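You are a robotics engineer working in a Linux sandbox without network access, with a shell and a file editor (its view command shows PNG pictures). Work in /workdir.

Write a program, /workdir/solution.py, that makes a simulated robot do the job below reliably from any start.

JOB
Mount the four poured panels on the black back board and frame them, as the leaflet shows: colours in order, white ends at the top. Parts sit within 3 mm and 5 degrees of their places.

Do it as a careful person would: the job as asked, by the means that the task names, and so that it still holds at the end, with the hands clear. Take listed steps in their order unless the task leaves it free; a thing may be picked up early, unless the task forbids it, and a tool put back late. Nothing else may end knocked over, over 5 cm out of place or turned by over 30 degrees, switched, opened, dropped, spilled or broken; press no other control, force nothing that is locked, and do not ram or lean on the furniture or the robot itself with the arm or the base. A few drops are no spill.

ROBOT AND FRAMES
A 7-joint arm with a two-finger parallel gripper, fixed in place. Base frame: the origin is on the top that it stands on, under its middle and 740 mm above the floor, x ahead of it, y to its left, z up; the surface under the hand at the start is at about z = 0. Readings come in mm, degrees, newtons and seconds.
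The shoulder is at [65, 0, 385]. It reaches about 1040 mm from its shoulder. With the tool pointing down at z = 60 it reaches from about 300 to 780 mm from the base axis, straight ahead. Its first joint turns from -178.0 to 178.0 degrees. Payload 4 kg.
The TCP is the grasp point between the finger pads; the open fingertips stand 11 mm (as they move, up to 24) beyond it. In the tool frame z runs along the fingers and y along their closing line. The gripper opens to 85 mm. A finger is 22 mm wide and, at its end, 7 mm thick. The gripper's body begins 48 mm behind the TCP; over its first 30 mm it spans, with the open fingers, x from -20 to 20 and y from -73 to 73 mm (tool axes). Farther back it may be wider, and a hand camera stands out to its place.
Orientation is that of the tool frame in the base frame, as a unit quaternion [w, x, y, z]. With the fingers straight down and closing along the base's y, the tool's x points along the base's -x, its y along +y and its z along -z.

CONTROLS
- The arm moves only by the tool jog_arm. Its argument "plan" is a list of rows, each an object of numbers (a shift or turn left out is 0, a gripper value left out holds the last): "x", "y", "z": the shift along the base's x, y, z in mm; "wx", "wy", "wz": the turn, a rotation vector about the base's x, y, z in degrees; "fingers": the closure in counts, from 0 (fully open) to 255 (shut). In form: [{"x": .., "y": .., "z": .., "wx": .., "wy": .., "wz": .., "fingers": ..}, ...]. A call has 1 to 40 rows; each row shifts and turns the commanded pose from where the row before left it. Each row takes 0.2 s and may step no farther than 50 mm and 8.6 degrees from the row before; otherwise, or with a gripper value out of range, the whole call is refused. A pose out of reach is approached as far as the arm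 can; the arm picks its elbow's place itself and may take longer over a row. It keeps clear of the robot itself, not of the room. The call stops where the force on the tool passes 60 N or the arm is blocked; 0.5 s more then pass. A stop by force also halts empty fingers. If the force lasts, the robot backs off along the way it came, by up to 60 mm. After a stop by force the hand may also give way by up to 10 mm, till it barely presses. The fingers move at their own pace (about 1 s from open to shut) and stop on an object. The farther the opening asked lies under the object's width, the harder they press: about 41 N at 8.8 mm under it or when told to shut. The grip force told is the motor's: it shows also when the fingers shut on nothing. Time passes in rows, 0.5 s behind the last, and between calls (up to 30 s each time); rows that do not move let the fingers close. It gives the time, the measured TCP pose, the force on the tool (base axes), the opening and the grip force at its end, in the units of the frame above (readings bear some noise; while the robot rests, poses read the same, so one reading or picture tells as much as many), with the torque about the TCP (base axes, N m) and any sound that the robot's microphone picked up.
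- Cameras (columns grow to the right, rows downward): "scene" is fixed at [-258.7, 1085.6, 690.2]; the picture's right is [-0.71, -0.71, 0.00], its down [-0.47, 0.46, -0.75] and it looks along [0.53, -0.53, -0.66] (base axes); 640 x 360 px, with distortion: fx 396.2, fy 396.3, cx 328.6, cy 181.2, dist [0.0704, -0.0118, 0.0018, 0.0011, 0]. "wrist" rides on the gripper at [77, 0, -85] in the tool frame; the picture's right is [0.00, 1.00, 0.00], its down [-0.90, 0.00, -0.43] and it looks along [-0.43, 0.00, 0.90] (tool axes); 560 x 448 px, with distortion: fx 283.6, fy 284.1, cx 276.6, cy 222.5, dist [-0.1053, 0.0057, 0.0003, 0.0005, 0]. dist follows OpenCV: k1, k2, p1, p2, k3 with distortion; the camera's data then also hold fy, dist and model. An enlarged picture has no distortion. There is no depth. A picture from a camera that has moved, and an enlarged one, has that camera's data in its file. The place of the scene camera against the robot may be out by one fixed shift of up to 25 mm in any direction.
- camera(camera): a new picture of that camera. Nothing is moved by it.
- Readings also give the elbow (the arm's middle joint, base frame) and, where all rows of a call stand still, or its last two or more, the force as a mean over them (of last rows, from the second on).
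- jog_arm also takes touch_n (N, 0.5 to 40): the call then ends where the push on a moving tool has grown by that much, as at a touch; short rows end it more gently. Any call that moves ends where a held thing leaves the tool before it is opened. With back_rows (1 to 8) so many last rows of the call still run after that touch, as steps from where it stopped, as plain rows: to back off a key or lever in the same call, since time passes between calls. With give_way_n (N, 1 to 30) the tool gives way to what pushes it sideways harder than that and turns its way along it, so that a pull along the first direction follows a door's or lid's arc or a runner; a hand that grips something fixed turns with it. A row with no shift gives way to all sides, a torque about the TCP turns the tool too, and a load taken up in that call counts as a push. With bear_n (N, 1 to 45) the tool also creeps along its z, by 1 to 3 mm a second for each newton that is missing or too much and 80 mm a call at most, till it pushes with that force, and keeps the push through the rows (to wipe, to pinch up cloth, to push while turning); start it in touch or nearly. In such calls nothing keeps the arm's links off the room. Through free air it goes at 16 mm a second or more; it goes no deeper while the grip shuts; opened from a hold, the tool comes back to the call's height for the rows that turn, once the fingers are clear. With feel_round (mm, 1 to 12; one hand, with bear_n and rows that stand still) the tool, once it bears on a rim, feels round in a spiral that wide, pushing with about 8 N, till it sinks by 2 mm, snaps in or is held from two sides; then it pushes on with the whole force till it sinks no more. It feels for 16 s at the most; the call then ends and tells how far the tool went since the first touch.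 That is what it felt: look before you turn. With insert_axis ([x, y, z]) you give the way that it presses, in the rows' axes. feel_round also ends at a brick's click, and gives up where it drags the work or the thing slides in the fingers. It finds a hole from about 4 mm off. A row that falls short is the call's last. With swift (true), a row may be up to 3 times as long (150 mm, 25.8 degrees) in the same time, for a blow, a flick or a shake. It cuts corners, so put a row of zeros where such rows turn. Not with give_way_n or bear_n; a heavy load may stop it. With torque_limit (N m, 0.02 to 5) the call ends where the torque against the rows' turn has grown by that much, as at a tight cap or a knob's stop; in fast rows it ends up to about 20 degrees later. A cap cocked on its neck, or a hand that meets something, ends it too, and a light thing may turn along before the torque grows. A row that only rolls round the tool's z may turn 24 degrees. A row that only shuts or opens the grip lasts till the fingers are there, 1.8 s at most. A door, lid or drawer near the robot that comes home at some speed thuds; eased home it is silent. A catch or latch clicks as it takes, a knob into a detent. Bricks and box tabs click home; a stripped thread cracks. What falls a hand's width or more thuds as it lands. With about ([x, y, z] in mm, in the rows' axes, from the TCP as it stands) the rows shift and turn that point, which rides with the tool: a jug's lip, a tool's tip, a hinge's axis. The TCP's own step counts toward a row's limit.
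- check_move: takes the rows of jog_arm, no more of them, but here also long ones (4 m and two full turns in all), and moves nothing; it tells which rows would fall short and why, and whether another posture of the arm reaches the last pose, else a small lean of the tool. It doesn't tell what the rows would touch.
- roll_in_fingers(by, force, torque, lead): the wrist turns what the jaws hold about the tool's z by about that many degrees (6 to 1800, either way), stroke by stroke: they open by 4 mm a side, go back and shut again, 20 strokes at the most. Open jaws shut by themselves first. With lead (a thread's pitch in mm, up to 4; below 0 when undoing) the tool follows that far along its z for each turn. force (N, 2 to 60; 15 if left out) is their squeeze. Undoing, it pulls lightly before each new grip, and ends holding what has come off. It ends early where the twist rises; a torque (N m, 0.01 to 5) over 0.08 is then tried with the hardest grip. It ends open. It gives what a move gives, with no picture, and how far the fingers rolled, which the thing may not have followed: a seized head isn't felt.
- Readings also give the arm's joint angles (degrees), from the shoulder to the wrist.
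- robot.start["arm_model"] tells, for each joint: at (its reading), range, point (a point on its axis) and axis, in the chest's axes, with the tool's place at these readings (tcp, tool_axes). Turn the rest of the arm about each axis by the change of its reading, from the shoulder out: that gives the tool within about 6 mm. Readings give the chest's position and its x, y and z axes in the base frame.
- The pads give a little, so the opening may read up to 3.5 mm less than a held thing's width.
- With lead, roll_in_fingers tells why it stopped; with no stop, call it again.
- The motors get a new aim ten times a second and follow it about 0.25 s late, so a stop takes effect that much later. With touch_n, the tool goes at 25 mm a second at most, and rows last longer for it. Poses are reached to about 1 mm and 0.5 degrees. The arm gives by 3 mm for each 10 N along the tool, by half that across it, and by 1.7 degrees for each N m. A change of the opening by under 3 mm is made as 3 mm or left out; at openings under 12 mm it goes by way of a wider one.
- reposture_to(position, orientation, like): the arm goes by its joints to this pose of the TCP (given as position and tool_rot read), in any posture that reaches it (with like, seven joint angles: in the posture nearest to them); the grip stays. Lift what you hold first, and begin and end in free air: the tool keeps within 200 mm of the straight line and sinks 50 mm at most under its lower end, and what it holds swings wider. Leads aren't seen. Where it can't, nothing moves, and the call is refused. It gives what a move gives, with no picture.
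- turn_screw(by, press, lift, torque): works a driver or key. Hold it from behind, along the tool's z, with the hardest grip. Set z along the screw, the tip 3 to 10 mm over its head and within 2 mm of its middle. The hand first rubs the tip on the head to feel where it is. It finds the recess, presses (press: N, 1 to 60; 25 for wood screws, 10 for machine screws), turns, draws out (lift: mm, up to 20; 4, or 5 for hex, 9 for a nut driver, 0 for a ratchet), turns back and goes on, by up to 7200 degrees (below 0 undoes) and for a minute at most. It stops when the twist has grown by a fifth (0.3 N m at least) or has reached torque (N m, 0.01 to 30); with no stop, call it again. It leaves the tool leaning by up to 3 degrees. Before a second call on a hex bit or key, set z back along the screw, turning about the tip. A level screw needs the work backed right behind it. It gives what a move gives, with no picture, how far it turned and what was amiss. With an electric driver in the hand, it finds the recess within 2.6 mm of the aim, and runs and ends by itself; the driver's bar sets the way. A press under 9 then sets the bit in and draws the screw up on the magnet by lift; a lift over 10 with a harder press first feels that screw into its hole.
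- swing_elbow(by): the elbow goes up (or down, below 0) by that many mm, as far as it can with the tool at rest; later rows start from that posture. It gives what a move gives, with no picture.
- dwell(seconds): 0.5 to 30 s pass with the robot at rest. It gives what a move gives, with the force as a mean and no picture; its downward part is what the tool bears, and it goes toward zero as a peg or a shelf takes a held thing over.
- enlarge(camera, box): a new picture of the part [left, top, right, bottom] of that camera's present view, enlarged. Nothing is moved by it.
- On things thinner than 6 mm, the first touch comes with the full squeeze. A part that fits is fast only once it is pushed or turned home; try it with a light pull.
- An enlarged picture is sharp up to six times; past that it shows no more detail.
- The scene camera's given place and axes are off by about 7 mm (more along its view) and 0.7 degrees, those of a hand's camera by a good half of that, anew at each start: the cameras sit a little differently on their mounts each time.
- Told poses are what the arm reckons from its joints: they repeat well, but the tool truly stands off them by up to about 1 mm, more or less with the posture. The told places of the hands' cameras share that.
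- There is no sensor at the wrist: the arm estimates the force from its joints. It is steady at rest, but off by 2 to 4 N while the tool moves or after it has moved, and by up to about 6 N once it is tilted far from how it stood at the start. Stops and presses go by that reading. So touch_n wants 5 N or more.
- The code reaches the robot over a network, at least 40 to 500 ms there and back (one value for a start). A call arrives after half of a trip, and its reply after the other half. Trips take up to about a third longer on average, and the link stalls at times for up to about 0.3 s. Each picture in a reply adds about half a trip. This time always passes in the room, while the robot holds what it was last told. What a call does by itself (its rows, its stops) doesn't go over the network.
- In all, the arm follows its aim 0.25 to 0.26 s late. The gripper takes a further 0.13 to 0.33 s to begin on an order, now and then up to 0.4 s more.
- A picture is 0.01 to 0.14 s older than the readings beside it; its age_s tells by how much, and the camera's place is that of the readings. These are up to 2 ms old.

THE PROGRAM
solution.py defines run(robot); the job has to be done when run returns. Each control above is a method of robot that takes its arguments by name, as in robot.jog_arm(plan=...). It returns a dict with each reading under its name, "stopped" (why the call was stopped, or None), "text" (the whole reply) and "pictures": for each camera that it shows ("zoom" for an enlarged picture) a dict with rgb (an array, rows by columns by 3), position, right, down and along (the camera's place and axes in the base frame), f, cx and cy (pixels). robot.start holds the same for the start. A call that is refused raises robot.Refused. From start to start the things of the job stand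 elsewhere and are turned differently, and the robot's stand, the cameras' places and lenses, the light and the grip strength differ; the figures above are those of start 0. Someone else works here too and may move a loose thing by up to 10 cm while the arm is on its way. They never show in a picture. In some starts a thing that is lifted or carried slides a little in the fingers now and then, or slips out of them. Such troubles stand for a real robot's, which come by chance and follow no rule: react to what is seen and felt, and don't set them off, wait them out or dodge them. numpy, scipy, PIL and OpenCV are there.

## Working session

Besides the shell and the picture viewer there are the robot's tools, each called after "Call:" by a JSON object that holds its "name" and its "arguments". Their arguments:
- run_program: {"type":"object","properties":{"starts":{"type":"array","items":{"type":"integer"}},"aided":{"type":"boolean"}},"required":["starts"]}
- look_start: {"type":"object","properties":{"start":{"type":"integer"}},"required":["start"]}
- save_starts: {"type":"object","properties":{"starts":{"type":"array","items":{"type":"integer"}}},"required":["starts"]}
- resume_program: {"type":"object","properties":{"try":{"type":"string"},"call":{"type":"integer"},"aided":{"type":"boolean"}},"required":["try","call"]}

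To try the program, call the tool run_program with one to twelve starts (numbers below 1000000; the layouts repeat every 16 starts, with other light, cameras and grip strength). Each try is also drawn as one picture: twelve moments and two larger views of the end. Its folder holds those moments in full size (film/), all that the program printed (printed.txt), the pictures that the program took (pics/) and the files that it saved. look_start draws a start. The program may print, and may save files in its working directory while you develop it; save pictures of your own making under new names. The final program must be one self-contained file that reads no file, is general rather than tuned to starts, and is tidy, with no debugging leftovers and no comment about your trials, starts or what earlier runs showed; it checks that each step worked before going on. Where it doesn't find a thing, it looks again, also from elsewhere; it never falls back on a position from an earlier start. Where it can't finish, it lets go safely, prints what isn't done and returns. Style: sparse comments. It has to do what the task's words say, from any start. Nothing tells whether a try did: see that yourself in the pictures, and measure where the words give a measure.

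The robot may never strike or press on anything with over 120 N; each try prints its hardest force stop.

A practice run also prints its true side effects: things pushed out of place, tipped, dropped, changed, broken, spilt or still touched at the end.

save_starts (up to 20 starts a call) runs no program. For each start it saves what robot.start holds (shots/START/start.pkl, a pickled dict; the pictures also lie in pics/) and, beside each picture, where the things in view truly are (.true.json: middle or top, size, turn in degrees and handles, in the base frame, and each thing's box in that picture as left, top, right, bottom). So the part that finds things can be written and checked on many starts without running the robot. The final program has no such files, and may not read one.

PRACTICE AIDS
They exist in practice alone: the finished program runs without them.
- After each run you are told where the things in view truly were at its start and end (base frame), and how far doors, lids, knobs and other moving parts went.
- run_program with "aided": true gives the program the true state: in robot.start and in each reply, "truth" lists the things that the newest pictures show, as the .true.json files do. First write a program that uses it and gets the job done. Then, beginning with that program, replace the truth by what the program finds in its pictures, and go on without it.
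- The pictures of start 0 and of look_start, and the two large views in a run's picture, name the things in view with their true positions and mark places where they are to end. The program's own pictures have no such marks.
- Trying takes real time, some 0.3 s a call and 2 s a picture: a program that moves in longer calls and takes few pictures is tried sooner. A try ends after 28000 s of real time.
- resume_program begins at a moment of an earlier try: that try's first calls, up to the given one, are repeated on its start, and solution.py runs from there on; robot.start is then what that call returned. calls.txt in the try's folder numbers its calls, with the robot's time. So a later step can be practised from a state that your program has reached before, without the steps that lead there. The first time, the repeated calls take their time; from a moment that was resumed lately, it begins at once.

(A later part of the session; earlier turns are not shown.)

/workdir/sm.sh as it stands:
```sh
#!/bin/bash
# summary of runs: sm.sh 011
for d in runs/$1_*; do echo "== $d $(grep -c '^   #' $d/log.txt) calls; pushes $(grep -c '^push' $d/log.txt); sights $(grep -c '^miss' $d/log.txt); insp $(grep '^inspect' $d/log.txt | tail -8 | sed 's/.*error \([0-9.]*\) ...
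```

```bash
cd /workdir && sed -n 1,380p r.py
```

```text
# ---------------------------------------------------------------- moving the arm

UPPER_ARM, FOREARM, HAND_LENGTH = 421., 314., 309.5
NEAR, FAR = 275., 703.  # distances from shoulder to wrist at which the arm tracks well
CAMERA = np.array([77., 0., -85.])
# Balls (x, y, z, radius) around the hand, its camera and the wrist.
HAND_BALLS = np.array([[0, 30, 0, 26], [0, -30, 0, 26], [0, 42, -58, 34], [0, -42, -58, 34], [0, 0, -115, 50],
                       [77, 22, -100, 33], [77, -22, -100, 33], [0, 0, -185, 72], [0, 0, -250, 55], [0, 0, -310, 62]])


class Trouble(Exception):
    """A step did not work; the part in question has to be looked for anew."""


def tool_pose(position, turn, lean=(0., 0.)):
    return twist(np.r_[position, lean, 0]) @ pose(yaw=turn, roll=180)


def lean_of(T):
    return 180 - slope(T)


def turn_of(T):
    """The heading that the tool's x would have with its lean taken out."""
    return np.degrees(np.arctan2(T[1, 0] + T[0, 1], T[0, 0] - T[1, 1]))


def difference(A, B):
    """Shift and turn from pose A to pose B, in the base axes."""
    return np.r_[B[:3, 3] - A[:3, 3], untwist(B @ inv(A))[3:]]


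class Arm:
    def __init__(self, robot):
        self.robot = robot
        joints = robot.start['arm_model']['point']
        self.shoulder = np.add(robot.start['chest position'], [*joints[0][:2], joints[1][2]])
        self.read(robot.start)

    def read(self, reply):
        self.tool = np.eye(4)
        self.tool[:3, :3] = Rotation.from_quat(np.roll(reply['tool_rot'], -1)).as_matrix()
        self.tool[:3, 3] = reply['position']
        self.width, self.force = reply['width'], np.array(reply['force'])
        self.joints = reply['joint angles']
        return reply['stopped']

    def wrist(self, T):
        return T[:3, 3] - HAND_LENGTH * T[:3, 2] - self.shoulder

    def bearing(self, point):
        return np.degrees(np.arctan2(point[1] - self.shoulder[1], point[0] - self.shoulder[0]))

    def slack(self, T):
        """How far the wrist is inside its good range."""
        stretch = norm(self.wrist(T))
        return min(FAR - stretch, stretch - NEAR)

    def roll(self, T):
        return wrap(turn_of(T) - self.bearing(self.wrist(T) + self.shoulder))

    def bend(self, T):
        """The wrist's bend below the line of the forearm, with the elbow up."""
        w = self.wrist(T)
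        stretch, out = norm(w), w[:2] / norm(w[:2])
        corner = np.arccos(np.clip((stretch ** 2 + FOREARM ** 2 - UPPER_ARM ** 2) / (2 * stretch * FOREARM), -1, 1))
        return np.degrees(np.arcsin(w[2] / stretch) - corner - np.arctan2(T[2, 2], T[:2, 2] @ out))

    def path(self, goal, step, bulge=np.zeros(3), window=(0., 1.)):
        """Poses on the way to a goal; the wrist takes the way round that keeps it off its end stops."""
        start = self.tool
        wound = self.joints[6] + wrap(self.roll(start) - self.joints[6])
        yaw = self.roll(goal) - wound
        yaw += wrap(turn_of(goal) - turn_of(start) - yaw)
        rest = untwist(inv(start) @ pose(yaw=-yaw) @ goal)[3:]
        shift = goal[:3, 3] - start[:3, 3]
        count = int(max((norm(shift) + 2 * norm(bulge)) / step, (abs(yaw) / np.ptp(window) + norm(rest)) / 8)) + 1
        poses = []
        for s in np.arange(1, count + 1) / count:
            T = pose(yaw=yaw * ramp(s, *window)) @ start @ twist(np.r_[0, 0, 0, rest * s])
            T[:3, 3] = start[:3, 3] + shift * s + bulge * min(1, 1.6 * np.sin(np.pi * s))
            poses.append(T)
        return poses

    def jog(self, rows, **options):
        """Run rows; tell whether a touch ended them."""
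        for first in range(0, len(rows), 40):
            stopped = self.read(self.robot.jog_arm(plan=rows[first:first + 40], **options))
            if stopped and 'touch_n' in options and 'as much as was asked' in stopped:
                return True
            if stopped:
                raise Trouble(stopped)
        return False

    def follow(self, poses, step, **options):
        rows = []
        for A, B in zip([self.tool, *poses], poses):
            d = difference(A, B)
            count = int(max(norm(d[:3]) / min(49, 1.5 * step), norm(d[3:]) / 8.5)) + 1
            rows += [dict(zip(('x', 'y', 'z', 'wx', 'wy', 'wz'), map(float, d / count)))] * count
        return self.jog(rows + [{}], **options)

    def glide(self, goal, step=25., **options):
        return self.follow(self.path(goal, step), step, **options)

    def lift(self, by, step=20.):
        self.glide(shifted(self.tool, (0, 0, by)), step)

    def open_to(self, width):
        self.jog([{'fingers': int(np.clip(round((85.2 - width) / .335), 0, 255))}])


# ---------------------------------------------------------------- the job

Part = namedtuple('Part', 'kind pose')
Grasp = namedtuple('Grasp', 'hold opening final')  # `hold` is the tool's pose on the part

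# The board's y points to the top of the picture.
SLOTS = [Part(kind, pose(x, 0, BOARD_THICK + 8, 90)) for kind, x in zip(COLOURS, (-84, -28, 28, 84))]
SLOTS += [Part('long', pose(yaw=yaw) @ pose(0, 87, BOARD_THICK + 11)) for yaw in (0, 180)]
SLOTS += [Part('short', pose(yaw=yaw) @ pose(0, 127, BOARD_THICK + 11)) for yaw in (90, -90)]
PEG_LENGTH = PEG_TOP - BOARD_THICK


def corners(kind, T):
    return apply(T, SOLIDS[kind].corners)


def holes(kind, T):
    return apply(T, grid([-HOLE_X[kind], HOLE_X[kind]], [0], [-size(kind)[2] / 2]))


def level(T):
    return pose(*T[:2, 3], 0, heading(T))


def quarter_turns(T):
    """By how many quarter turns a part is rolled about its length."""
    return round(np.degrees(np.arctan2(T[2, 1], T[2, 2])) / 90) % 4


def section(kind, T):
    """Width and height of a part as it lies."""
    return size(kind)[1:][::-1 if quarter_turns(T) % 2 else 1]


def overlap(a, b):
    return min(SOLIDS[p.kind].distance(p.pose, q.pose[:3, 3]) for p, q in ((a, b), (b, a))) < 1


def locate_board(view, centre, radius, cell=4., rise=.01):
    """The pose of the board-like thing whose outline fits best, or None."""
    fits = [fit(solid_model(BOARD, outline_only=True), guess, [view], [20, 20, rise, .01, .01, 10], (8, 5, 3, 2, 1))
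            for guess in spot_board(view, centre, radius, cell) if norm(guess[:2, 3]) > 280]
    T, evidence = max(fits, key=lambda f: share(f[1]), default=(None, None))
    log('locate_board', [(U[:2, 3], round(heading(U)), round(share(e), 2)) for U, e in fits])  #DEV
    return level(T) if share(evidence) > .5 else None


def board_grey(view, board):
    points = apply(board, grid(range(-110, 111, 10), range(-70, 71, 10), [BOARD_THICK]))
    _, a, b = view.tones(points[view.sees(points)])
    return view.grey[0] + np.median(a), view.grey[1] + np.median(b)


class Job:
    def __init__(self, robot):
        self.robot, self.arm = robot, Arm(robot)
        self.mount, self.grey = np.eye(4), (0., 0.)
        self.board, self.leaflet, self.trays = None, None, []
        self.loose = []  # poses in the base frame
        self.mounted = []  # poses on the board
        self.held = None  # pose in the tool frame
        self.last_seen, self.board_lost = None, False

    # ------------------------------------------------------------ pictures

    def hand(self):
        return [(solid, self.arm.tool) for solid in hand_solids(round(self.arm.width))]

    def scene_view(self):
        return View(self.robot.camera(camera='scene')['pictures']['scene'], blockers=self.hand())

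    def wrist_view(self, box=None):
        if box is None:
            picture = self.robot.camera(camera='wrist')['pictures']['wrist']
        else:
            picture = self.robot.enlarge(camera='wrist', box=box)['pictures']['zoom']
        return View(picture, self.mount, self.grey, self.hand())

    def look_at(self, point, distance, roll=0.):
        """Bring the wrist camera over a point, leaning the hand no more than the reach asks."""
        bearing = self.arm.bearing(point)
        options = []
        for turn, lean, nearer in grid([roll, 0], range(0, 51, 5), [0, 40, 80]):
            T = tool_pose(np.zeros(3), bearing + turn, -lean * pose(yaw=bearing)[:2, 1])
            T[:3, 3] = point - T[:3, :3] @ (CAMERA + (distance - nearer) * np.array([-.17, 0, .985]))
            cost = abs(turn - roll) + lean + nearer / 2 + 5 * max(0, -self.margin(T)) + 5 * max(0, 100 - T[2, 3])
            options.append((cost, T))
        self.travel(min(options, key=lambda option: option[0])[1])
        return self.wrist_view()

    # ------------------------------------------------------------ keeping clear

    def on_board(self):
        return [Part(kind, self.board @ place) for kind, place in self.mounted]

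    def bodies(self, but=None):
        return [(SOLIDS[part.kind], part.pose) for part in self.on_board() + self.loose if part is not but]

    def margin(self, T, load=None):
        """How much room a tool pose leaves to the leaflet and to the end of the reach."""
        room = self.arm.slack(T)
        if self.leaflet is not None:
            room = min(room, (LEAFLET.distance(self.leaflet, apply(T, HAND_BALLS[:, :3])) - HAND_BALLS[:, 3]).min() - 18)
            if load:
                room = min(room, LEAFLET.distance(self.leaflet, corners(load.kind, T @ load.pose)).min() - 25)
        return room

    def clearance(self, points, but=None):
        """The points' least distance from the table and from all that lies on it."""
        things = self.bodies(but) + [(TRAY, T) for T in self.trays] + [(BOARD, self.board)]
        if BOARD.distance(self.board, points).min() < 20:
            things += [(PEG, self.board @ pose(*at)) for at in PEGS]
        return min(points[:, 2].min(), *(solid.distance(T, points).min() for solid, T in things))

    def travel(self, goal):
        """Go to a pose by the shortest way that keeps the hand and its load off the leaflet."""
        step = 28. if self.held else 40.
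        away = np.zeros(3) if self.leaflet is None else self.leaflet[:3, 0]
        wanted = min(0, self.margin(self.arm.tool, self.held), self.margin(goal, self.held)) - 8
        best = None
        for out, rise in sorted(grid([0, 35, 70, 120], [0, 60, 130, 220]), key=lambda b: b[0] + b[1] * (3 if self.held else .6)):
            for window in ((0, 1), (0, .55), (.45, 1)):
                poses = self.arm.path(goal, step, out * away + [0, 0, rise], window)
                room = min(self.margin(T, self.held) for T in poses)
                if best is None or room > best[0] + 3:
                    best = room, poses
                    how = out, rise, window  #DEV
                if room > wanted:
                    break
            if best[0] > wanted:
                break
        log('travel room %.0f' % best[0], how)  #DEV
        self.arm.follow(best[1], step)

    def carrying_height(self):
        return max([PEG_TOP] + [corners(*part)[:, 2].max() for part in self.on_board() + self.loose]) + 10

    def rise(self, height):
        if self.arm.tool[2, 3] < height - 5:
            goal = shifted(self.arm.tool, (0, 0, height - self.arm.tool[2, 3]))
            inward = -pose(yaw=self.arm.bearing(goal[:3, 3]))[:3, 0]
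            self.arm.glide(shifted(goal, inward * max(0, norm(self.arm.wrist(goal)) - FAR - 10) * 1.3), 35.)

    # ------------------------------------------------------------ the board and its surroundings

    def get_bearings(self):
        """Find the board, calibrate the wrist camera on it and note where the trays and the leaflet stand."""
        scene = self.scene_view()
        self.rise(310)
        for bearing in (None, 45, 10, 80, -25, 115, -60):
            if bearing is None:
                guess = locate_board(scene, (400, 330), 520, 5.)
            else:
                point = self.arm.shoulder * [1, 1, 0] + 520 * pose(yaw=bearing)[:3, 0]
                guess = locate_board(self.look_at(point, 440), point, 300, rise=10)
                scene = self.scene_view()
            if guess is not None:
                self.board = guess
                self.read_scene(scene)
                if self.calibrate():
                    break
        else:
            raise Trouble('the back board was not found')
        if self.board[:2, 1] @ (self.board[:2, 3] - scene.eye[:2]) < 0:
            self.board = self.board @ pose(yaw=180)
        self.read_scene(scene)
        if self.leaflet is None or len(self.trays) < 2:
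            self.read_scene(self.scene_view())
        log('board', self.board[:2, 3], heading(self.board), 'mount', untwist(self.mount), 'grey', self.grey)  #DEV

    def read_scene(self, scene):
        seen = locate_board(scene, self.board[:2, 3], 220, 5.)
        if seen is not None and norm(self.board[:2, 3] - seen[:2, 3]) < 50:
            scene.set_mount(inv(scene.told) @ shifted(scene.pose, self.board[:3, 3] - seen[:3, 3]))
        scene.grey = board_grey(scene, self.board)
        value, leaflet = spot_leaflet(scene, self.board)
        if value > .13:
            self.leaflet = leaflet
        self.trays = max(spot_trays(scene, self.board[:2, 3], 560), self.trays, key=len)
        log('leaflet %.2f' % value, leaflet[:2, 3], heading(leaflet), 'trays', [T[:2, 3] for T in self.trays])  #DEV

    def calibrate(self):
        side = np.sign(self.arm.joints[6]) or 1
        self.mount = np.eye(4)
        views, fits = [], []
        for roll, distance in ((100 * side, 380), (0, 330), (-90 * side, 270), (0, 240)):
            view = self.look_at(self.board[:3, 3], distance, roll)
            seen = locate_board(view, self.board[:2, 3], 280, 3., rise=10)
            if seen is None and not views:
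                return False
            if seen is not None:
                self.board = self.same_way_up(seen)
            view = self.wrist_view(view.box(apply(self.board, BOARD.corners), 12))
            T, evidence = max((fit(board_model(), self.board @ pose(z=z), [view], [10, 10, 10, 2, 2, 3], (5, 3, 2, 1, .5, .3))
                               for z in (0, -8, 8)), key=lambda f: share(f[1]))
            log('cal view', share(evidence, on_pegs(evidence)), share(evidence))  #DEV
            if evidence is not None and share(evidence, on_pegs(evidence)) > .5:
                views.append(view)
                fits.append((T, evidence))
        if len(views) < 3:
            return False
        mount, board, error = calibrate(views, fits)
        log('cal error', error)  #DEV
        if error > .25:
            return False
        self.mount, self.board, self.grey = mount, board, board_grey(views[1], board)
        return True

    def same_way_up(self, T):
        return T if T[:2, 0] @ self.board[:2, 0] > 0 else T @ pose(yaw=180)

    def fit_board(self, view, guess=None, spreads=(2., 1., .5, .3)):
        """The board as this view shows it, or None."""
        guess = self.board if guess is None else guess
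        T, evidence = fit(board_model(self.mounted), guess, [view], [4, 4, .5, .1, .1, 2], spreads)
        if evidence is not None:  #DEV
            log('fit_board', untwist(inv(self.board) @ T), 'share %.2f pegs %.2f n %d' % (share(evidence), share(evidence, on_pegs(evidence)), len(evidence['mid'])))  #DEV
        if share(evidence) < .62:
            return None
        self.board = level(T)
        return T

    def find_board_again(self):
        for distance, roll in ((380, 0), (430, 60), (430, -60)):
            centre = self.board[:3, 3]
            view = self.look_at(centre, distance, roll)
            guesses = [self.board]
            for kind, place in self.mounted[:2]:
                for _, guess in spot_parts(view, kind, centre, 300, count=1):
                    guesses.append(level(fit_part(kind, upright_guesses(kind, guess, view.eye), [view])[1] @ inv(place)))
            seen = locate_board(view, centre, 320, 3.)
            guesses += [] if seen is None else [self.same_way_up(seen)]
            if any(self.fit_board(view, guess, (4., 2., 1., .5, .3)) is not None for guess in guesses):
                self.board_lost = False
                return
        raise Trouble('the back board was not found again')

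    # ------------------------------------------------------------ finding loose parts

    def missing(self, kind):
        return sum(slot.kind == kind for slot in SLOTS) - sum(part.kind == kind for part in self.mounted)

    def take_stock(self, view, centre, kinds, tumbled=False):
        """Bring the list of loose parts up to date with what a view shows around a point."""
        found = []
        for kind in kinds:
            for _, guess in spot_parts(view, kind, centre, 250, count=2 if kind in COLOURS else 5):
                if any(overlap(Part(kind, guess), part) for part in self.on_board()) and not tumbled:
                    continue
                guesses = upright_guesses(kind, guess, view.eye) + (tumbled_guesses(kind, guess, view.eye) if tumbled else [])
                value, T = fit_part(kind, guesses, [view], enough=.7)
                found.append((value, Part(kind, T)))
        log('stock', [(p.kind, round(v, 2), p.pose[:3, 3].round()) for v, p in found if v > .2])  #DEV
        fresh = []
        for value, part in sorted(found, key=lambda f: -f[0]):
            if value > .35 and not any(overlap(part, other) for other in fresh + self.on_board()):
                fresh.append(part)
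        unseen = [part for part in self.loose if not any(overlap(part, other) for other in fresh) and
                  (part.kind not in kinds or norm(part.pose[:2, 3] - centre[:2]) > 150)]
        self.loose = []
        for part in fresh + unseen:
            if sum(other.kind == part.kind for other in self.loose) < self.missing(part.kind):
                self.loose.append(part)

    def survey(self, point, tumbled=()):
        point = np.r_[point[:2], 15.]
```

```bash
cd /workdir && sed -n 381,713p r.py; cat h.py; ls runs
```

```text
        view = self.look_at(point, 380)
        self.take_stock(view, point, [kind for kind in SOLIDS if self.missing(kind) and kind not in tumbled])
        if tumbled:
            self.take_stock(view, point, tumbled, True)
        return view

    def hiding_places(self):
        yield from [] if self.last_seen is None else [self.last_seen]
        yield from sorted((T[:3, 3] for T in self.trays), key=lambda point: norm(point - self.arm.tool[:3, 3]))
        yield self.board[:3, 3]
        for angle in range(0, 360, 45):
            point = self.board[:3, 3] + 300 * pose(yaw=angle)[:3, 0]
            if 300 < norm((point - self.arm.shoulder)[:2]) < 860:
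                yield point

    def find(self, kind):
        """A loose part of this kind, fitted in a close view, and that view."""
        def nearest():
            return min((part for part in self.loose if part.kind == kind), default=None,
                       key=lambda part: norm((part.pose[:3, 3] - self.arm.shoulder)[:2]))

        for place in itertools.chain([None], self.hiding_places()):
            if place is not None:
                self.survey(place, [kind])
            for _ in range(2):
                part = nearest()
                if part is None:
                    break
                self.last_seen = part.pose[:3, 3]
                view = self.look_at(part.pose[:3, 3], 340 if kind == 'long' else 280)
                family = COLOURS if kind in COLOURS else ('long', 'short')
                self.take_stock(view, part.pose[:3, 3], [k for k in family if self.missing(k)])
                part = min((p for p in self.loose + [part] if p.kind == kind), key=lambda p: norm(p.pose[:3, 3] - self.last_seen) + 150 * (p is part))
                close = self.wrist_view(view.box(corners(*part), 14))
                others = self.bodies(part)
                value, T = fit_part(kind, [part.pose] + upright_guesses(kind, part.pose, close.eye), [close], others, enough=.75)
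                if value < .6:
                    value, T = max((value, T), fit_part(kind, tumbled_guesses(kind, part.pose, close.eye), [close], others), key=lambda f: f[0])
                log('find', kind, 'grade %.2f' % value, T[:3, 3], 'yaw %.1f slope %.1f' % (heading(T), slope(T)))  #DEV
                self.loose = [other for other in self.loose if other is not part]
                if value > .55:
                    return Part(kind, T), close
        raise Trouble('the part was not found')

    # ------------------------------------------------------------ picking up

    def plan_grasp(self, part, slot):
        """A grasp from which the part can be mounted, else one good enough to bring it nearer."""
        kind, T = part
        half = size(kind)[0] / 2
        width, height = section(kind, T)
        lying = pose(roll=-90 * quarter_turns(T))
        flips, gaps = (0, 180), (3, 5.5)
        offsets = {'long': [35, 47, 59], 'short': [0, 12, 24]}.get(kind, [0, -12, 12, -24, 24])
        plain = grid(flips, offsets, [0, -5, 5, -10, 10, -15, 15], [0], [0], gaps)
        rolls = [0, -4, 4, -8, 8] if kind in COLOURS else [0, -5, 5, -10, 10, -15, 15]
        skews = [0, -10, 10, -20, 20, -30, 30] if kind in COLOURS else [0]
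        awkward = grid(flips, np.linspace(-1, 1, 7) * min(half - 20, 90), range(-10, 51, 10), rolls, skews, [2.5])
        for final, choices in ((True, plain), (False, awkward)):
            options = []
            for flip, along, pitch, roll, skew, gap in choices:
                hold = lying @ pose(yaw=flip) @ pose(along, yaw=skew) @ pose(roll=180 + roll) @ pose(pitch=pitch)
                opening = min(85, width + 15 + .9 * abs(skew) + .3 * abs(roll))
                tips = grid([-11, 11], [-opening / 2 - 7.5, opening / 2 + 7.5], [0]) @ (inv(lying) @ hold)[2, :3]
                hold = lying @ pose(z=gap - height / 2 - tips.min()) @ inv(lying) @ hold @ pose(z=-finger_reach(width))
                tool = T @ hold
                if self.arm.slack(tool) < (0 if final else -10):
                    continue
                rolled = abs(self.arm.roll(tool))
                cost = abs(pitch) * (1 if final else .5) + 2 * abs(roll) + 1.5 * abs(skew) + .35 * abs(along - offsets[0] * final) + 3 * gap
                cost += 2 * max(0, 3 - self.arm.slack(tool))
                if final:
                    placed = self.board @ slot.pose @ hold
                    rolled = max(rolled, abs(self.arm.roll(placed)))
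                    cost += 3 * max(0, 5 - self.margin(placed))
                    mitre_edge_on = kind not in COLOURS and abs(abs(apply(hold, CAMERA)[0]) - half) < 13
                    cost += 15 * mitre_edge_on
                options.append((cost + .05 * rolled + max(0, rolled - 135), hold, opening))
                options[-1] += ((flip, along, pitch, roll, skew, gap),)  #DEV
            for option in sorted(options, key=lambda option: option[0])[:150]:
                for opening in (option[2], option[2] - 7):
                    tool = T @ option[1]
                    points = apply(tool, hand_skin(round(opening)))
                    if self.margin(tool) > -12 and self.clearance(points) > 1.5:
                        log('grasp', final, option[3], 'opening', opening, 'cost %.0f slack %.0f roll %.0f margin %.0f' % (option[0], self.arm.slack(tool), self.arm.roll(tool), self.margin(tool)))  #DEV
                        return Grasp(option[1], opening, final)
        raise Trouble('no grasp reaches the part')

    def settle(self, kind, T, views):
        """Refit a part that lies flat, with the height of the top under it given."""
        rest = section(kind, T)[1] / 2
        lying = T @ pose(roll=-90 * quarter_turns(T))
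        for floor in (0, TRAY_TOP):
            if slope(lying) < 4 and abs(T[2, 3] - rest - floor) < 3:
                flat = at_height(pose(*T[:3, 3], heading(T), 0, 90 * quarter_turns(T)), views[-1].eye, floor + rest)
                leeway = [5, 5, .3, .3, .3, 3] if quarter_turns(T) % 2 == 0 else [5, .3, 5, .3, 3, .3]
                return fit(solid_model(SOLIDS[kind], self.bodies()), flat, views, leeway, (1., .5, .3))[0]
        return T

    def pick(self, part, view, slot):
        """Take up a part; tell whether it is held as mounting needs it."""
        kind, T = part
        T = self.settle(kind, T, [view])
        grasp = self.plan_grasp(Part(kind, T), slot)
        closing = (T @ grasp.hold)[:3, 1]
        up = np.array([0, 0, 1.]) - closing[2] * closing
        self.travel(shifted(T @ grasp.hold, 85 * up))
        self.arm.open_to(grasp.opening)
        views = [view, self.wrist_view()]
        model = solid_model(SOLIDS[kind], self.bodies())
        U, evidence = fit(model, T, views, (10, 10, 8, 6, 6, 6), (2., 1., .5, .3))
        log('hover', untwist(inv(T) @ U), 'share %.2f %.2f' % (share(evidence, evidence['view'] == 0), share(evidence, evidence['view'] == 1)))  #DEV
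        if evidence is None or min(share(evidence, evidence['view'] == i) for i in (0, 1)) < .45:
            self.loose.append(part)
            raise Trouble('the part has been moved')
        T = self.settle(kind, U, views)
        goal = T @ grasp.hold
        self.arm.glide(shifted(goal, 22 * up))
        if self.arm.glide(goal, 5., touch_n=8):
            self.loose.append(Part(kind, T))
            raise Trouble('the fingers met something')
        if norm(difference(self.arm.tool, goal)) > 2:
            self.arm.glide(goal, 3., touch_n=8)
        log('at grasp', untwist(inv(goal) @ self.arm.tool))  #DEV
        self.arm.open_to(0)
        width = section(kind, T)[0]
        if not width - 4 < self.arm.width < (width + 2.5 if grasp.final else grasp.opening - 3):
            self.arm.open_to(grasp.opening)
            self.loose.append(Part(kind, T))
            raise Trouble('the fingers did not close on the part')
        self.held = Part(kind, inv(self.arm.tool) @ T)
        if grasp.final:
            self.held = Part(kind, inv(grasp.hold))
        self.arm.lift(max(15, self.carrying_height() - corners(kind, T)[:, 2].min()), 10.)
        self.check_hold(self.wrist_view(), grasp.final)
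        return grasp.final

    def check_hold(self, view, square=True):
        """Measure how the part sits in the fingers; a square hold keeps it flat against the pads."""
        kind, grip = self.held
        expected = self.arm.tool @ grip
        model = solid_model(SOLIDS[kind])
        spreads = (2., 1., .5, .3, .2)
        fits = [fit(model, expected, [view], (4, 1.5, .1, .1, .1, 1), spreads)] if square else []
        for x, z, pitch in grid([0, -8, 8, -16, 16], [0, -4], [0, -5, 5, -12, 12]):
            if fits and max(end_to_end(evidence) for _, evidence in fits) > .74:
                break
            leeway = (6, 1.5, 3, .1, 4, 1) if square else (8, 8, 6, 10, 10, 15)
            fits.append(fit(model, expected @ pose(x, 0, z, pitch=pitch), [view], leeway, spreads))
        values = [end_to_end(evidence) + .06 * (i == 0) for i, (_, evidence) in enumerate(fits)]
        T = fits[np.argmax(values)][0]
        log('hold %.2f' % max(values), np.argmax(values), len(fits), untwist(inv(expected) @ T), 'grip', untwist(inv(self.arm.tool) @ T @ pose(roll=180))[:3])  #DEV
        if max(values) > .5:
            self.held = Part(kind, inv(self.arm.tool) @ T)
        view.blockers.append((SOLIDS[kind], self.arm.tool @ self.held.pose))
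        return max(values) > .5

    # ------------------------------------------------------------ putting down

    def set_down(self):
        """Lay the held part on a free spot of a tray where the upright hand reaches it."""
        kind, grip = self.held
        now = self.arm.tool @ grip
        level = pose(roll=90 * quarter_turns(now))
        rest = TRAY_TOP + section(kind, now)[1] / 2
        options = []
        for tray in self.trays:
            for x, y, yaw in grid(range(-140, 141, 20), range(-100, 101, 20), range(0, 360, 15)):
                T = tray @ pose(x, y, rest, yaw) @ level
                overhang = (abs(apply(inv(tray), corners(kind, T))[:, :2]) - [150, 110]).max()
                tool = T @ inv(grip)
                if overhang < (0 if kind in COLOURS else 25) and self.arm.slack(tool) > 0:
                    cost = .05 * norm(T[:3, 3] - now[:3, 3]) + .1 * abs(wrap(heading(T) - heading(now))) + .3 * max(0, overhang)
                    cost += max(0, 25 - self.arm.bend(tool)) + max(0, abs(self.arm.roll(tool)) - 120)
                    cost += max(0, 25 - self.arm.slack(tool_pose(T[:3, 3] + [0, 0, 16], 0)))
                    options.append((cost, T))
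        for cost, T in sorted(options, key=lambda option: option[0]):
            skin = apply(T, SOLIDS[kind].skin)
            if all(solid.distance(U, skin).min() > 22 for solid, U in self.bodies()) and self.margin(T @ inv(grip), self.held) > 0:
                break
        else:
            raise Trouble('there is no free spot for the part')
        log('set_down cost %.0f' % cost, T[:3, 3], heading(T))  #DEV
        self.travel(shifted(T, (0, 0, self.carrying_height() - TRAY_TOP)) @ inv(grip))
        self.check_hold(self.wrist_view(), False)
        self.lower()

    def lower(self):
        """Lower the held part until it rests on something, and let go."""
        kind, grip = self.held
        skin = apply(self.arm.tool @ grip, SOLIDS[kind].skin)
        free = self.clearance(skin)
        if free > 8:
            self.arm.lift(6 - free, 10.)
        self.arm.glide(shifted(self.arm.tool, (0, 0, -skin[:, 2].min() - 3)), 2., touch_n=6)
        self.let_go(self.arm.width + 14)

    def let_go(self, opening):
        part = Part(self.held.kind, self.arm.tool @ self.held.pose)
        self.held, self.last_seen = None, part.pose[:3, 3]
        self.loose.append(part)
        self.arm.open_to(opening)
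        self.rise(110)

    # ------------------------------------------------------------ mounting

    def sight(self):
        """Measure the held part and the board in one picture."""
        view = self.wrist_view()
        if not self.check_hold(view):
            raise Trouble('the part has shifted in the fingers')
        board = self.fit_board(view)
        if board is None:
            self.board_lost = True
            raise Trouble('the back board has been moved')
        return board

    def line_up(self, slot, dx, dy):
        """Bring the holes just over their pegs."""
        for _ in range(5):
            goal = self.sight() @ slot.pose @ pose(dx, dy, PEG_LENGTH + 3.5)
            miss = holes(slot.kind, goal) - holes(slot.kind, self.arm.tool @ self.held.pose)
            log('miss', miss.ravel())  #DEV
            if norm(miss[:, :2]).max() < .5 and abs(miss[:, 2]).max() < 1.3:
                return
            self.arm.glide(goal @ inv(self.held.pose), 8.)

    def height_over(self, slot):
        return (inv(self.board @ slot.pose) @ self.arm.tool @ self.held.pose)[2, 3]

    def mount_part(self, slot):
        def over(out, up):
            return self.board @ slot.pose @ pose(0, out, up) @ inv(self.held.pose)

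        self.travel(over(0 if slot.kind in COLOURS else 22, self.carrying_height() - BOARD_THICK))
        self.sight()
        out = 2 if slot.kind == 'short' else 0  # past the mitres of the long rails
        self.arm.glide(over(out, self.height_over(slot)))
        self.arm.glide(over(out, PEG_LENGTH + 3.5), 5., touch_n=8)
        for dx, dy in ((0, 0), (0, 0), (1.2, 0), (-1.2, 0), (0, 1), (0, -1), (2.3, 0), (-2.3, 0)):
            self.line_up(slot, dx, dy)
            for force in (6, 9):
                touched = self.arm.glide(shifted(self.arm.tool, (0, 0, -self.height_over(slot) - 4)), 1.5, touch_n=force)
                log('push', force, touched, 'height %.1f' % self.height_over(slot))  #DEV
                if self.height_over(slot) < 3:
                    break
            if self.height_over(slot) < 4:
                break
            self.arm.lift(PEG_LENGTH + 4.5 - self.height_over(slot), 4.)
        else:
            raise Trouble('the part does not go onto its pegs')
        self.arm.open_to(self.arm.width + 6)
        self.held = None
        self.mounted.append(slot)
        self.rise(110)

    def inspect(self, slots):
        """Look at mounted parts from two sides; those that do not sit on their pegs count as loose again."""
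        middle = np.mean([slot.pose[:3, 3] for slot in slots], 0)
        views = []
        for side in (-1, 1):
            view = self.look_at(apply(self.board, middle * .6 + side * np.array([45, 45, 0])), 270 if len(slots) == 1 else 320)
            seen = self.fit_board(view)
            if seen is None:
                self.board_lost = True
                raise Trouble('the back board has been moved')
            views.append((view, seen))
        for view, seen in views:
            view.set_mount(inv(view.told) @ self.board @ inv(seen) @ view.pose)
        for slot in slots:
            rest = [part for part in self.mounted if part is not slot]
            place = self.board @ slot.pose
            model = solid_model(SOLIDS[slot.kind], [(SOLIDS[kind], self.board @ T) for kind, T in rest])
            tilt = np.degrees(PEG_LENGTH / 2 / HOLE_X[slot.kind])
            fits = [fit(model, place @ pose(z=z, pitch=pitch), [view for view, _ in views], (3, 3, 3, 1, 2, 2), (1.5, 1., .5, .3))
                    for z, pitch in ((0, 0), (PEG_LENGTH / 2, tilt), (PEG_LENGTH / 2, -tilt), (PEG_LENGTH, 0))]
            T, evidence = max(fits, key=lambda f: share(f[1]) + .04 * (f is fits[0]))
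            error = norm(holes(slot.kind, T) - holes(slot.kind, place)).max()
            log('inspect', slot.kind, untwist(inv(place) @ T), 'error %.1f' % error, [share(e) for _, e in fits])  #DEV
            if error > 3.5 or share(evidence) < .5:
                self.mounted = rest
                self.loose.append(Part(slot.kind, T))

    # ------------------------------------------------------------ the whole

    def is_mounted(self, slot):
        return any(part is slot for part in self.mounted)

    def free_hand(self):
        """Put down whatever the hand still holds."""
        if self.held and self.arm.width < 8:
            self.let_go(40)
        if self.held:
            try:
                self.arm.lift(max(0, self.carrying_height() - corners(self.held.kind, self.arm.tool @ self.held.pose)[:, 2].min()), 8.)
                self.set_down()
            except Trouble:
                if self.held and self.arm.width > 8:
                    self.lower()
                elif self.held:
                    self.let_go(40)
        self.rise(110)

    def do(self, slot):
        for _ in range(7):
            try:
                self.free_hand()
                self.arm.open_to(85)
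                if self.board_lost:
                    self.find_board_again()
                if not self.is_mounted(slot):
                    if not self.pick(*self.find(slot.kind), slot):
                        continue
                    self.mount_part(slot)
                self.inspect([slot])
                if self.is_mounted(slot):
                    return
            except Trouble as trouble:
                log('TROUBLE', trouble)  #DEV
                pass


def run(robot):
    job = Job(robot)
    job.get_bearings()
    for tray in sorted(job.trays, key=lambda T: job.arm.bearing(T[:3, 3])):
        job.survey(tray[:3, 3])
    for slot in SLOTS:
        log('=====', slot.kind)  #DEV
        job.do(slot)
    job.inspect(list(job.mounted))
    job.rise(250)
    print('mounted', len(job.mounted))
import re,sys,pickle
exec(open('/workdir/solution.py').read())
_LOG=sys.stdout
class Run:
    def __init__(s,d):
        s.d='runs/'+d; s.calls=pickle.load(open(s.d+'/rec.pkl','rb')); s.log=open(s.d+'/log.txt').read()
        m=re.search(r'^board \[(.*?)\] (\S+) mount \[(.*?)\] grey \((.*?)\)',s.log,re.M)
        if m:
            f=lambda t:np.array([float(x) for x in t.replace(',',' ').split()])
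            s.board=pose(*f(m[1]),0,float(m[2])); s.mount=twist(f(m[3])); s.grey=tuple(f(m[4]))
        else: s.mount=np.eye(4); s.grey=(0,0)
    def reply(s,i):
        r=dict(s.calls[i][2])
        if r.get('pictures'): r['pictures']={k:dict(p,rgb=cv2.imdecode(p['rgb'],1)) for k,p in r['pictures'].items()}
        return r
    def job(s,i):
        class R: start=s.reply(0)
        j=Job(R); j.mount,j.grey=s.mount,s.grey; j.board=getattr(s,'board',None)
        j.arm.read([c[2] for c in s.calls[:i+1] if 'position' in c[2]][-1]); return j
    def view(s,i):
        j=s.job(i); (k,p),=s.reply(i)['pictures'].items()
        return View(p,blockers=j.hand()) if k=='scene' else View(p,s.mount,s.grey,j.hand())
def draw(view,models,s=2,crop=None,gain=1.):
    im=cv2.resize(np.clip(view.rgb*gain,0,255).astype(np.uint8),None,fx=s,fy=s,interpolation=cv2.INTER_CUBIC)
    for (model,T),c in zip(models,[(0,255,0),(255,0,0),(0,255,255),(255,0,255)]*5):
        if isinstance(model,Solid): model=solid_model(model)
        mid,half,w=model(view,T)
        for m,h in zip(mid,half):
            a,b=((view.project(apply(T,[m-h*.3,m+h*.3]))+.5)*s-.5)*16
            cv2.line(im,tuple(a.astype(int)),tuple(b.astype(int)),c,1,cv2.LINE_AA,4)
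    if crop: im=im[int(crop[1]*s):int(crop[3]*s),int(crop[0]*s):int(crop[2]*s)]
    return im
def side(ims,name='t1.png'):
    h=max(len(i) for i in ims); cv2.imwrite(name,np.hstack([np.pad(i,((0,h-len(i)),(0,4),(0,0))) for i in ims])[...,::-1])
002_start1
003_start3
004_start4
005_start4
006_start3
007_start4
008_start16
008_start17
008_start18
008_start19
008_start20
008_start22
008_start26
008_start27
009_start2
009_start6
009_start8
010_start2
011_start0
011_start1
011_start11
011_start3
011_start4
011_start5
011_start6
011_start8
```

```bash
cd /workdir && cp r.py r_v1.py && cp v.py v_v1.py && ./sm.sh 011 110 8; grep -v '^   #' runs/011_start1/log.txt | sed -n 1,90p | cut -c1-170
```

```text
== runs/011_start0 336 calls; pushes 12; sights 34; insp 0.7 0.8 0.5 1.2 2.2 2.5 1.7 1.5 
   teal: TROUBLE stopped in row 6: the held thing left the tool; the commanded pose is now the measured one
   purple: push 6 True height 8.5
   pink: TROUBLE stopped in row 10: the held thing left the tool; the commanded pose is now the measured one
   pink: set_down cost 2 [ 73.41 574.91  17.  ] 150.00
   pink: TROUBLE the part has been moved
   long: grasp False (0.00, 0.00, 20.00, -10.00, 0.00, 2.50) opening 33.80 cost 41 slack 4 roll 69 margin 4
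   long: set_down cost 27 [567.37 467.09  20.  ] 102.00
   short: push 6 True height 9.8
== runs/011_start1 336 calls; pushes 9; sights 25; insp 1.3 0.3 1.4 1.6 2.1 2.6 1.5 1.2 
   purple: grasp False (0.00, 0.00, 10.00, 8.00, 0.00, 2.50) opening 58.90 cost 38 slack 1 roll -87 margin 1
   purple: set_down cost 4 [ 65.5  617.41  17.  ] -0.00
   purple: TROUBLE the fingers did not close on the part
   gold: TROUBLE the part has been moved
   gold: TROUBLE the part has been moved
   long: grasp False (0.00, 0.00, 40.00, 0.00, 0.00, 2.50) opening 30.80 cost 31 slack 5 roll 64 margin 5
   long: set_down cost 44 [560.5  477.41  20.  ] 90.00
   long: push 6 True height 7.5
== runs/011_start11 275 calls; pushes 9; sights 27; insp 1.4 0.5 0.4 0.7 1.8 1.2 1.9 1.1 
   purple: push 6 True height 7.3
   pink: grasp False (0.00, 0.00, 40.00, 0.00, 10.00, 2.50) opening 65.50 cost 48 slack 2 roll -56 margin 2
   pink: set_down cost 10 [414.48 565.88  17.  ] -3.00
== runs/011_start3 387 calls; pushes 3; sights 4; insp 0.4 0.6 0.7 0.6 0.6 0.9 
   teal: TROUBLE the part has been moved
   teal: grasp False (0.00, 0.00, 10.00, 4.00, 0.00, 2.50) opening 57.70 cost 24 slack 3 roll -74 margin 3
   teal: TROUBLE the part has been moved
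   teal: grasp False (0.00, 0.00, 10.00, 4.00, 0.00, 2.50) opening 57.70 cost 25 slack 3 roll -74 margin 3
   teal: TROUBLE the part has been moved
   teal: grasp False (0.00, 0.00, 10.00, 4.00, 0.00, 2.50) opening 57.70 cost 26 slack 2 roll -74 margin 2
   teal: TROUBLE the part has been moved
   teal: grasp False (0.00, 0.00, 10.00, 4.00, 0.00, 2.50) opening 57.70 cost 26 slack 2 roll -74 margin 2
== runs/011_start4 324 calls; pushes 8; sights 31; insp 0.9 0.3 0.6 0.5 1.9 1.3 1.3 1.7 
   pink: grasp False (180.00, 0.00, 30.00, 4.00, 20.00, 2.50) opening 75.70 cost 64 slack 5 roll -74 margin 5
   pink: set_down cost 21 [496.7  535.04  17.  ] 132.00
   pink: grasp False (180.00, 0.00, 0.00, 4.00, 0.00, 2.50) opening 57.70 cost 20 slack 7 roll -82 margin 7
   pink: set_down cost 10 [418.9  579.17  17.  ] 147.00
== runs/011_start5 306 calls; pushes 10; sights 32; insp 2.0 1.1 1.1 1.0 1.7 2.0 4.1 1.5 
   teal: push 6 True height 7.5
   purple: grasp False (180.00, 0.00, 10.00, -8.00, 0.00, 2.50) opening 58.90 cost 32 slack 10 roll 75 margin 10
   purple: set_down cost 7 [515.37 495.26  17.  ] -72.00
   pink: grasp False (180.00, 0.00, 20.00, 8.00, 0.00, 2.50) opening 58.90 cost 39 slack 2 roll -80 margin 2
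   pink: set_down cost 6 [494.35 514.19  17.  ] 153.00
   short: push 6 True height 7.2
== runs/011_start6 346 calls; pushes 9; sights 29; insp 0.3 0.3 0.4 1.3 1.3 2.7 2.3 2.6 
   teal: TROUBLE stopped in row 18: the held thing left the tool; the commanded pose is now the measured one
   teal: set_down cost 22 [312.93 427.5   17.  ] 6.00
   long: TROUBLE the fingers met something
   long: grasp False (0.00, 90.00, 0.00, 0.00, 0.00, 2.50) opening 23.80 cost 41 slack 38 roll 37 margin 38
   long: set_down cost 3 [657.58  36.1   20.  ] 48.00
   long: TROUBLE the part has been moved
   long: TROUBLE stopped in row 5: the held thing left the tool; the commanded pose is now the measured one
   short: push 6 True height 7.0
== runs/011_start8 318 calls; pushes 12; sights 29; insp 1.1 0.7 0.8 1.2 1.9 1.0 1.6 1.7 
   gold: push 6 True height 8.9
   gold: push 9 True height 8.8
   gold: push 6 True height 9.0
   gold: push 9 True height 8.6
   long: grasp False (0.00, 0.00, 40.00, 0.00, 0.00, 2.50) opening 30.80 cost 31 slack 17 roll 64 margin 17
   long: TROUBLE the part has been moved
   long: grasp False (0.00, 0.00, 40.00, 0.00, 0.00, 2.50) opening 30.80 cost 31 slack 17 roll 64 margin 17
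   long: set_down cost 28 [551.87 467.67  20.  ] 90.00
locate_board (([334.49 549.83], -2, 0.98), ([334.47 549.83], -2, 0.98), ([374.69 588.89], 90, 0.64), ([279.93 589.82], 90, 0.59))
locate_board (([334.49 549.83], -2, 0.98), ([334.47 549.83], -2, 0.98), ([373.6  554.83], 88, 0.28), ([413.72 588.82], 90, 0.69), ([263.18 538.96], 99, 0.18), ([279.29 51
leaflet 0.25 [434.47 292.83] 93.00 trays ([629.47 539.83], [ 54.47 519.83])
travel room 50 (0.00, 0.00, (0, 1))
locate_board (([304.86 524.96], 178, 0.97), ([317.38 554.77], 159, 0.15), ([243.83 563.63], 88, 0.53), ([304.86 524.96], -2, 0.97), ([348.89 560.99], 88, 0.66), ([254.57 
cal view 0.98 0.98
travel room 55 (0.00, 0.00, (0, 1))
locate_board (([302.65 528.06], -2, 0.97), ([322.68 537.51], -179, 0.29), ([236.77 565.09], 89, 0.73), ([296.53 589.88], -2, 0.61), ([362.51 507.01], 101, 0.12), ([284.46
cal view 0.98 0.98
travel room 112 (0.00, 0.00, (0, 1))
locate_board (([291.15 530.98], -2, 0.81), ([271.48 545.09], 24, 0.12), ([240.01 569.49], 88, 0.65), ([301.73 589.65], 180, 0.73), ([332.35 531.76], 90, 0.37), ([291.11 5
cal view 0.17 0.50
travel room 114 (0.00, 0.00, (0, 1))
locate_board (([298.05 532.67], -2, 0.61), ([281.35 528.48], -2, 0.68), ([234.98 563.78], 89, 0.60), ([293.99 528.78], 0, 0.39))
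cal view 0.25 0.51
travel room 118 (0.00, 0.00, (0, 1))
locate_board (([304.91 520.15], -2, 0.83), ([303.51 529.57], 178, 0.95), ([382.63 537.3 ], 90, 0.34), ([222.19 543.82], 89, 0.40), ([260.38 563.43], 81, 0.21), ([304.91 5
locate_board (([334.54 549.79], -2, 0.98), ([334.52 549.79], -2, 0.98), ([288.42 563.78], 84, 0.25), ([374.3  552.93], 88, 0.27), ([413.41 553.96], 90, 0.37), ([334.53 54
leaflet 0.29 [405.51 270.57] 92.00 trays ([598.51 519.57], [ 23.51 499.57])
travel room 80 (0.00, 0.00, (0, 1))
locate_board (([305.04 524.48], 178, 0.97), ([285.35 525.2 ], -2, 0.74), ([242.3  563.11], 89, 0.59), ([318.44 537.33], 163, 0.17), ([305.04 524.48], -2, 0.97), ([360.93 
cal view 0.97 0.98
travel room 81 (0.00, 0.00, (0, 1))
locate_board (([302.56 528.21], -2, 0.97), ([322.28 535.14], -177, 0.25), ([236.35 565.25], 89, 0.76), ([296.8  586.49], -3, 0.47), ([283.21 566.91], 26, 0.18), ([282.68 
cal view 0.97 0.98
travel room 112 (0.00, 0.00, (0, 1))
locate_board (([291.05 530.98], -2, 0.81), ([262.63 543.05], 22, 0.11), ([239.92 569.46], 88, 0.64), ([301.88 589.48], 180, 0.73), ([331.94 530.69], 90, 0.38), ([291.1  5
cal view 0.18 0.50
travel room 115 (0.00, 0.00, (0, 1))
locate_board (([296.77 534.06], -2, 0.64), ([283.06 528.26], -2, 0.63), ([294.3  529.37], 0, 0.42), ([344.13 525.63], 178, 0.58), ([235.09 563.72], 89, 0.62))
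cal view 0.98 0.98
cal error 0.07
locate_board (([303.52 529.57], -2, 0.98), ([303.5  529.57], -2, 0.98), ([248.64 540.75], 90, 0.30), ([343.24 532.69], 88, 0.27), ([381.86 515.59], 90, 0.36), ([303.51 52
leaflet 0.29 [407.5  268.41] 92.00 trays ([600.5  517.41], [ 25.5  497.41])
board [305.5  527.41] 178.02 mount [ 4.23  0.9  -8.22 -0.33 -0.19 -0.17] grey (0.02, 0.02)
travel room 35 (0.00, 0.00, (0, 1))
stock ((long, 0.78, [681. 519.  20.]), (long, 0.83, [551. 491.  18.]), (long, 0.50, [682. 543.  11.]), (long, 0.41, [502. 529.  24.]), (long, 0.32, [625. 493.  17.]), (sh
travel room 55 (0.00, 0.00, (0, 1))
stock ((teal, 0.77, [-56. 442.  13.]), (teal, 0.50, [-21. 446.  10.]), (purple, 0.31, [ 89. 662.  14.]), (pink, 0.89, [-66. 579.  14.]), (pink, 0.51, [-74. 542.   4.]), (
===== teal
travel room 172 (0.00, 0.00, (0, 1))
stock ((teal, 0.88, [-54. 444.  16.]), (teal, 0.61, [-10. 448.   8.]), (pink, 0.29, [-91. 516.  11.]), (pink, 0.36, [-107.  540.  -18.]), (gold, 0.74, [ 83. 398.  10.]), 
find teal grade 0.88 [-54.35 444.    16.55] yaw -172.2 slope 5.1
grasp True (180.00, 0.00, 0.00, 0.00, 0.00, 3.00) opening 56.50 cost 14 slack 214 roll -97 margin 178
travel room 173 (0.00, 0.00, (0, 1))
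hover [-0.22 -0.28  0.32 -6.6  -2.4  -0.39] share 0.90 0.88
at grasp [-0.11 -0.51  0.14  0.11 -0.16  0.  ]
hold 0.79 0 5 [ 0.8  -0.25  0.02  0.    0.04 -0.1 ] grip [-0.8  -0.25 17.5 ]
travel room 83 (0.00, 0.00, (0, 1))
hold 0.94 0 1 [-1.89 -0.52 -0.03  0.01  0.09  0.02] grip [ 1.1  -0.77 17.53]
fit_board [-0.1  -0.16  0.37  0.03  0.01 -0.07] share 0.96 pegs 0.94 n 95
hold 0.99 0 1 [ 0.06  0.08  0.02  0.    0.05 -0.  ] grip [ 1.04 -0.69 17.51]
fit_board [ 0.16 -0.03  0.34  0.03 -0.04 -0.02] share 0.96 pegs 0.93 n 89
miss [-0.7   0.5  -0.16 -0.74  0.5   0.15]
hold 0.99 0 1 [ 0.19  0.53 -0.    0.    0.05 -0.  ] grip [ 0.85 -0.16 17.52]
fit_board [-0.14 -0.04  0.54  0.03 -0.05  0.02] share 0.95 pegs 0.92 n 88
miss [-0.11 -0.17 -0.01 -0.12 -0.17 -0.2 ]
push 6 True height 0.5
travel room 59 (0.00, 0.00, (0, 1))
fit_board [ 0.29  0.21  0.19 -0.04  0.03  0.01] share 0.94 pegs 0.91 n 176
travel room 90 (0.00, 0.00, (0, 1))
fit_board [-0.32  0.13 -0.06  0.03  0.05  0.06] share 0.94 pegs 0.93 n 186
inspect teal [-0.06  0.44  0.39  0.09 -0.16  0.06] error 0.7 (0.77, 0.77, 0.76, 0.77)
===== purple
travel room 192 (0.00, 0.00, (0, 1))
stock ((pink, 0.54, [-70. 542.  22.]), (pink, 0.58, [-65. 579.  18.]), (gold, 0.38, [ 98. 355.  -0.]), (gold, 0.80, [ 78. 399.  19.]))
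stock ((purple, 0.26, [122. 632.  53.]), (purple, 0.27, [ 93. 648.  31.]))
travel room 166 (0.00, 0.00, (0, 1))
stock ((pink, 0.86, [-66. 579.  14.]), (pink, 0.50, [-73. 546.   8.]), (gold, 0.86, [ 79. 399.  18.]), (gold, 0.44, [ 89. 357.  18.]))
stock ((purple, 0.33, [118. 653.   0.]), (purple, 0.37, [ 37. 642.  22.]))
travel room 75 (0.00, 0.00, (0, 1))
stock ((purple, 0.83, [ 88. 673.  16.]), (purple, 0.43, [ 37. 671.  13.]), (pink, 0.87, [-65. 577.  15.]), (pink, 0.59, [-76. 539.   6.]), (gold, 0.24, [122. 399.   9.]),
find purple grade 0.82 [ 87.99 672.13  17.84] yaw 3.2 slope 14.0
grasp False (0.00, 0.00, 10.00, 8.00, 0.00, 2.50) opening 58.90 cost 38 slack 1 roll -87 margin 1
travel room -8 (0.00, 0.00, (0, 1))
hover [ 0.17  0.49 -2.42  1.47 -2.7  -0.36] share 0.84 0.86
at grasp [-0.11  0.4  -0.42 -0.   -0.12 -0.08]
hold 0.90 0 1 [-0.75 -0.59 -2.47  0.43  1.97  0.52] grip [-1.31  0.87 26.94]
set_down cost 4 [ 65.5  617.41  17.  ] -0.00
travel room 50 (0.00, 0.00, (0, 1))
hold 0.93 0 1 [ 0.02  0.36 -0.79  2.41  0.12  0.05] grip [-1.46  0.62 27.75]
travel room 99 (0.00, 0.00, (0, 1))
stock ((purple, 0.89, [ 66. 618.  17.]), (purple, 0.65, [ 18. 617.   8.]), (pink, 0.78, [-70. 575.   7.]), (pink, 0.49, [-79. 534.  -1.]), (gold, 0.84, [ 79. 398.  18.]),
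find purple grade 0.87 [ 66.37 617.37  17.33] yaw -0.2 slope 5.6
grasp True (180.00, 0.00, 0.00, 0.00, 0.00, 3.00) opening 56.50 cost 14 slack 52 roll 90 margin 52
travel room 44 (0.00, 0.00, (0, 1))
hover [-0.13  0.46 -0.28  2.85  0.14 -0.15] share 0.87 0.86
at grasp [0.15 0.09 0.35 0.09 0.05 0.09]
TROUBLE the fingers did not close on the part
travel room 86 (0.00, 0.00, (0, 1))
```

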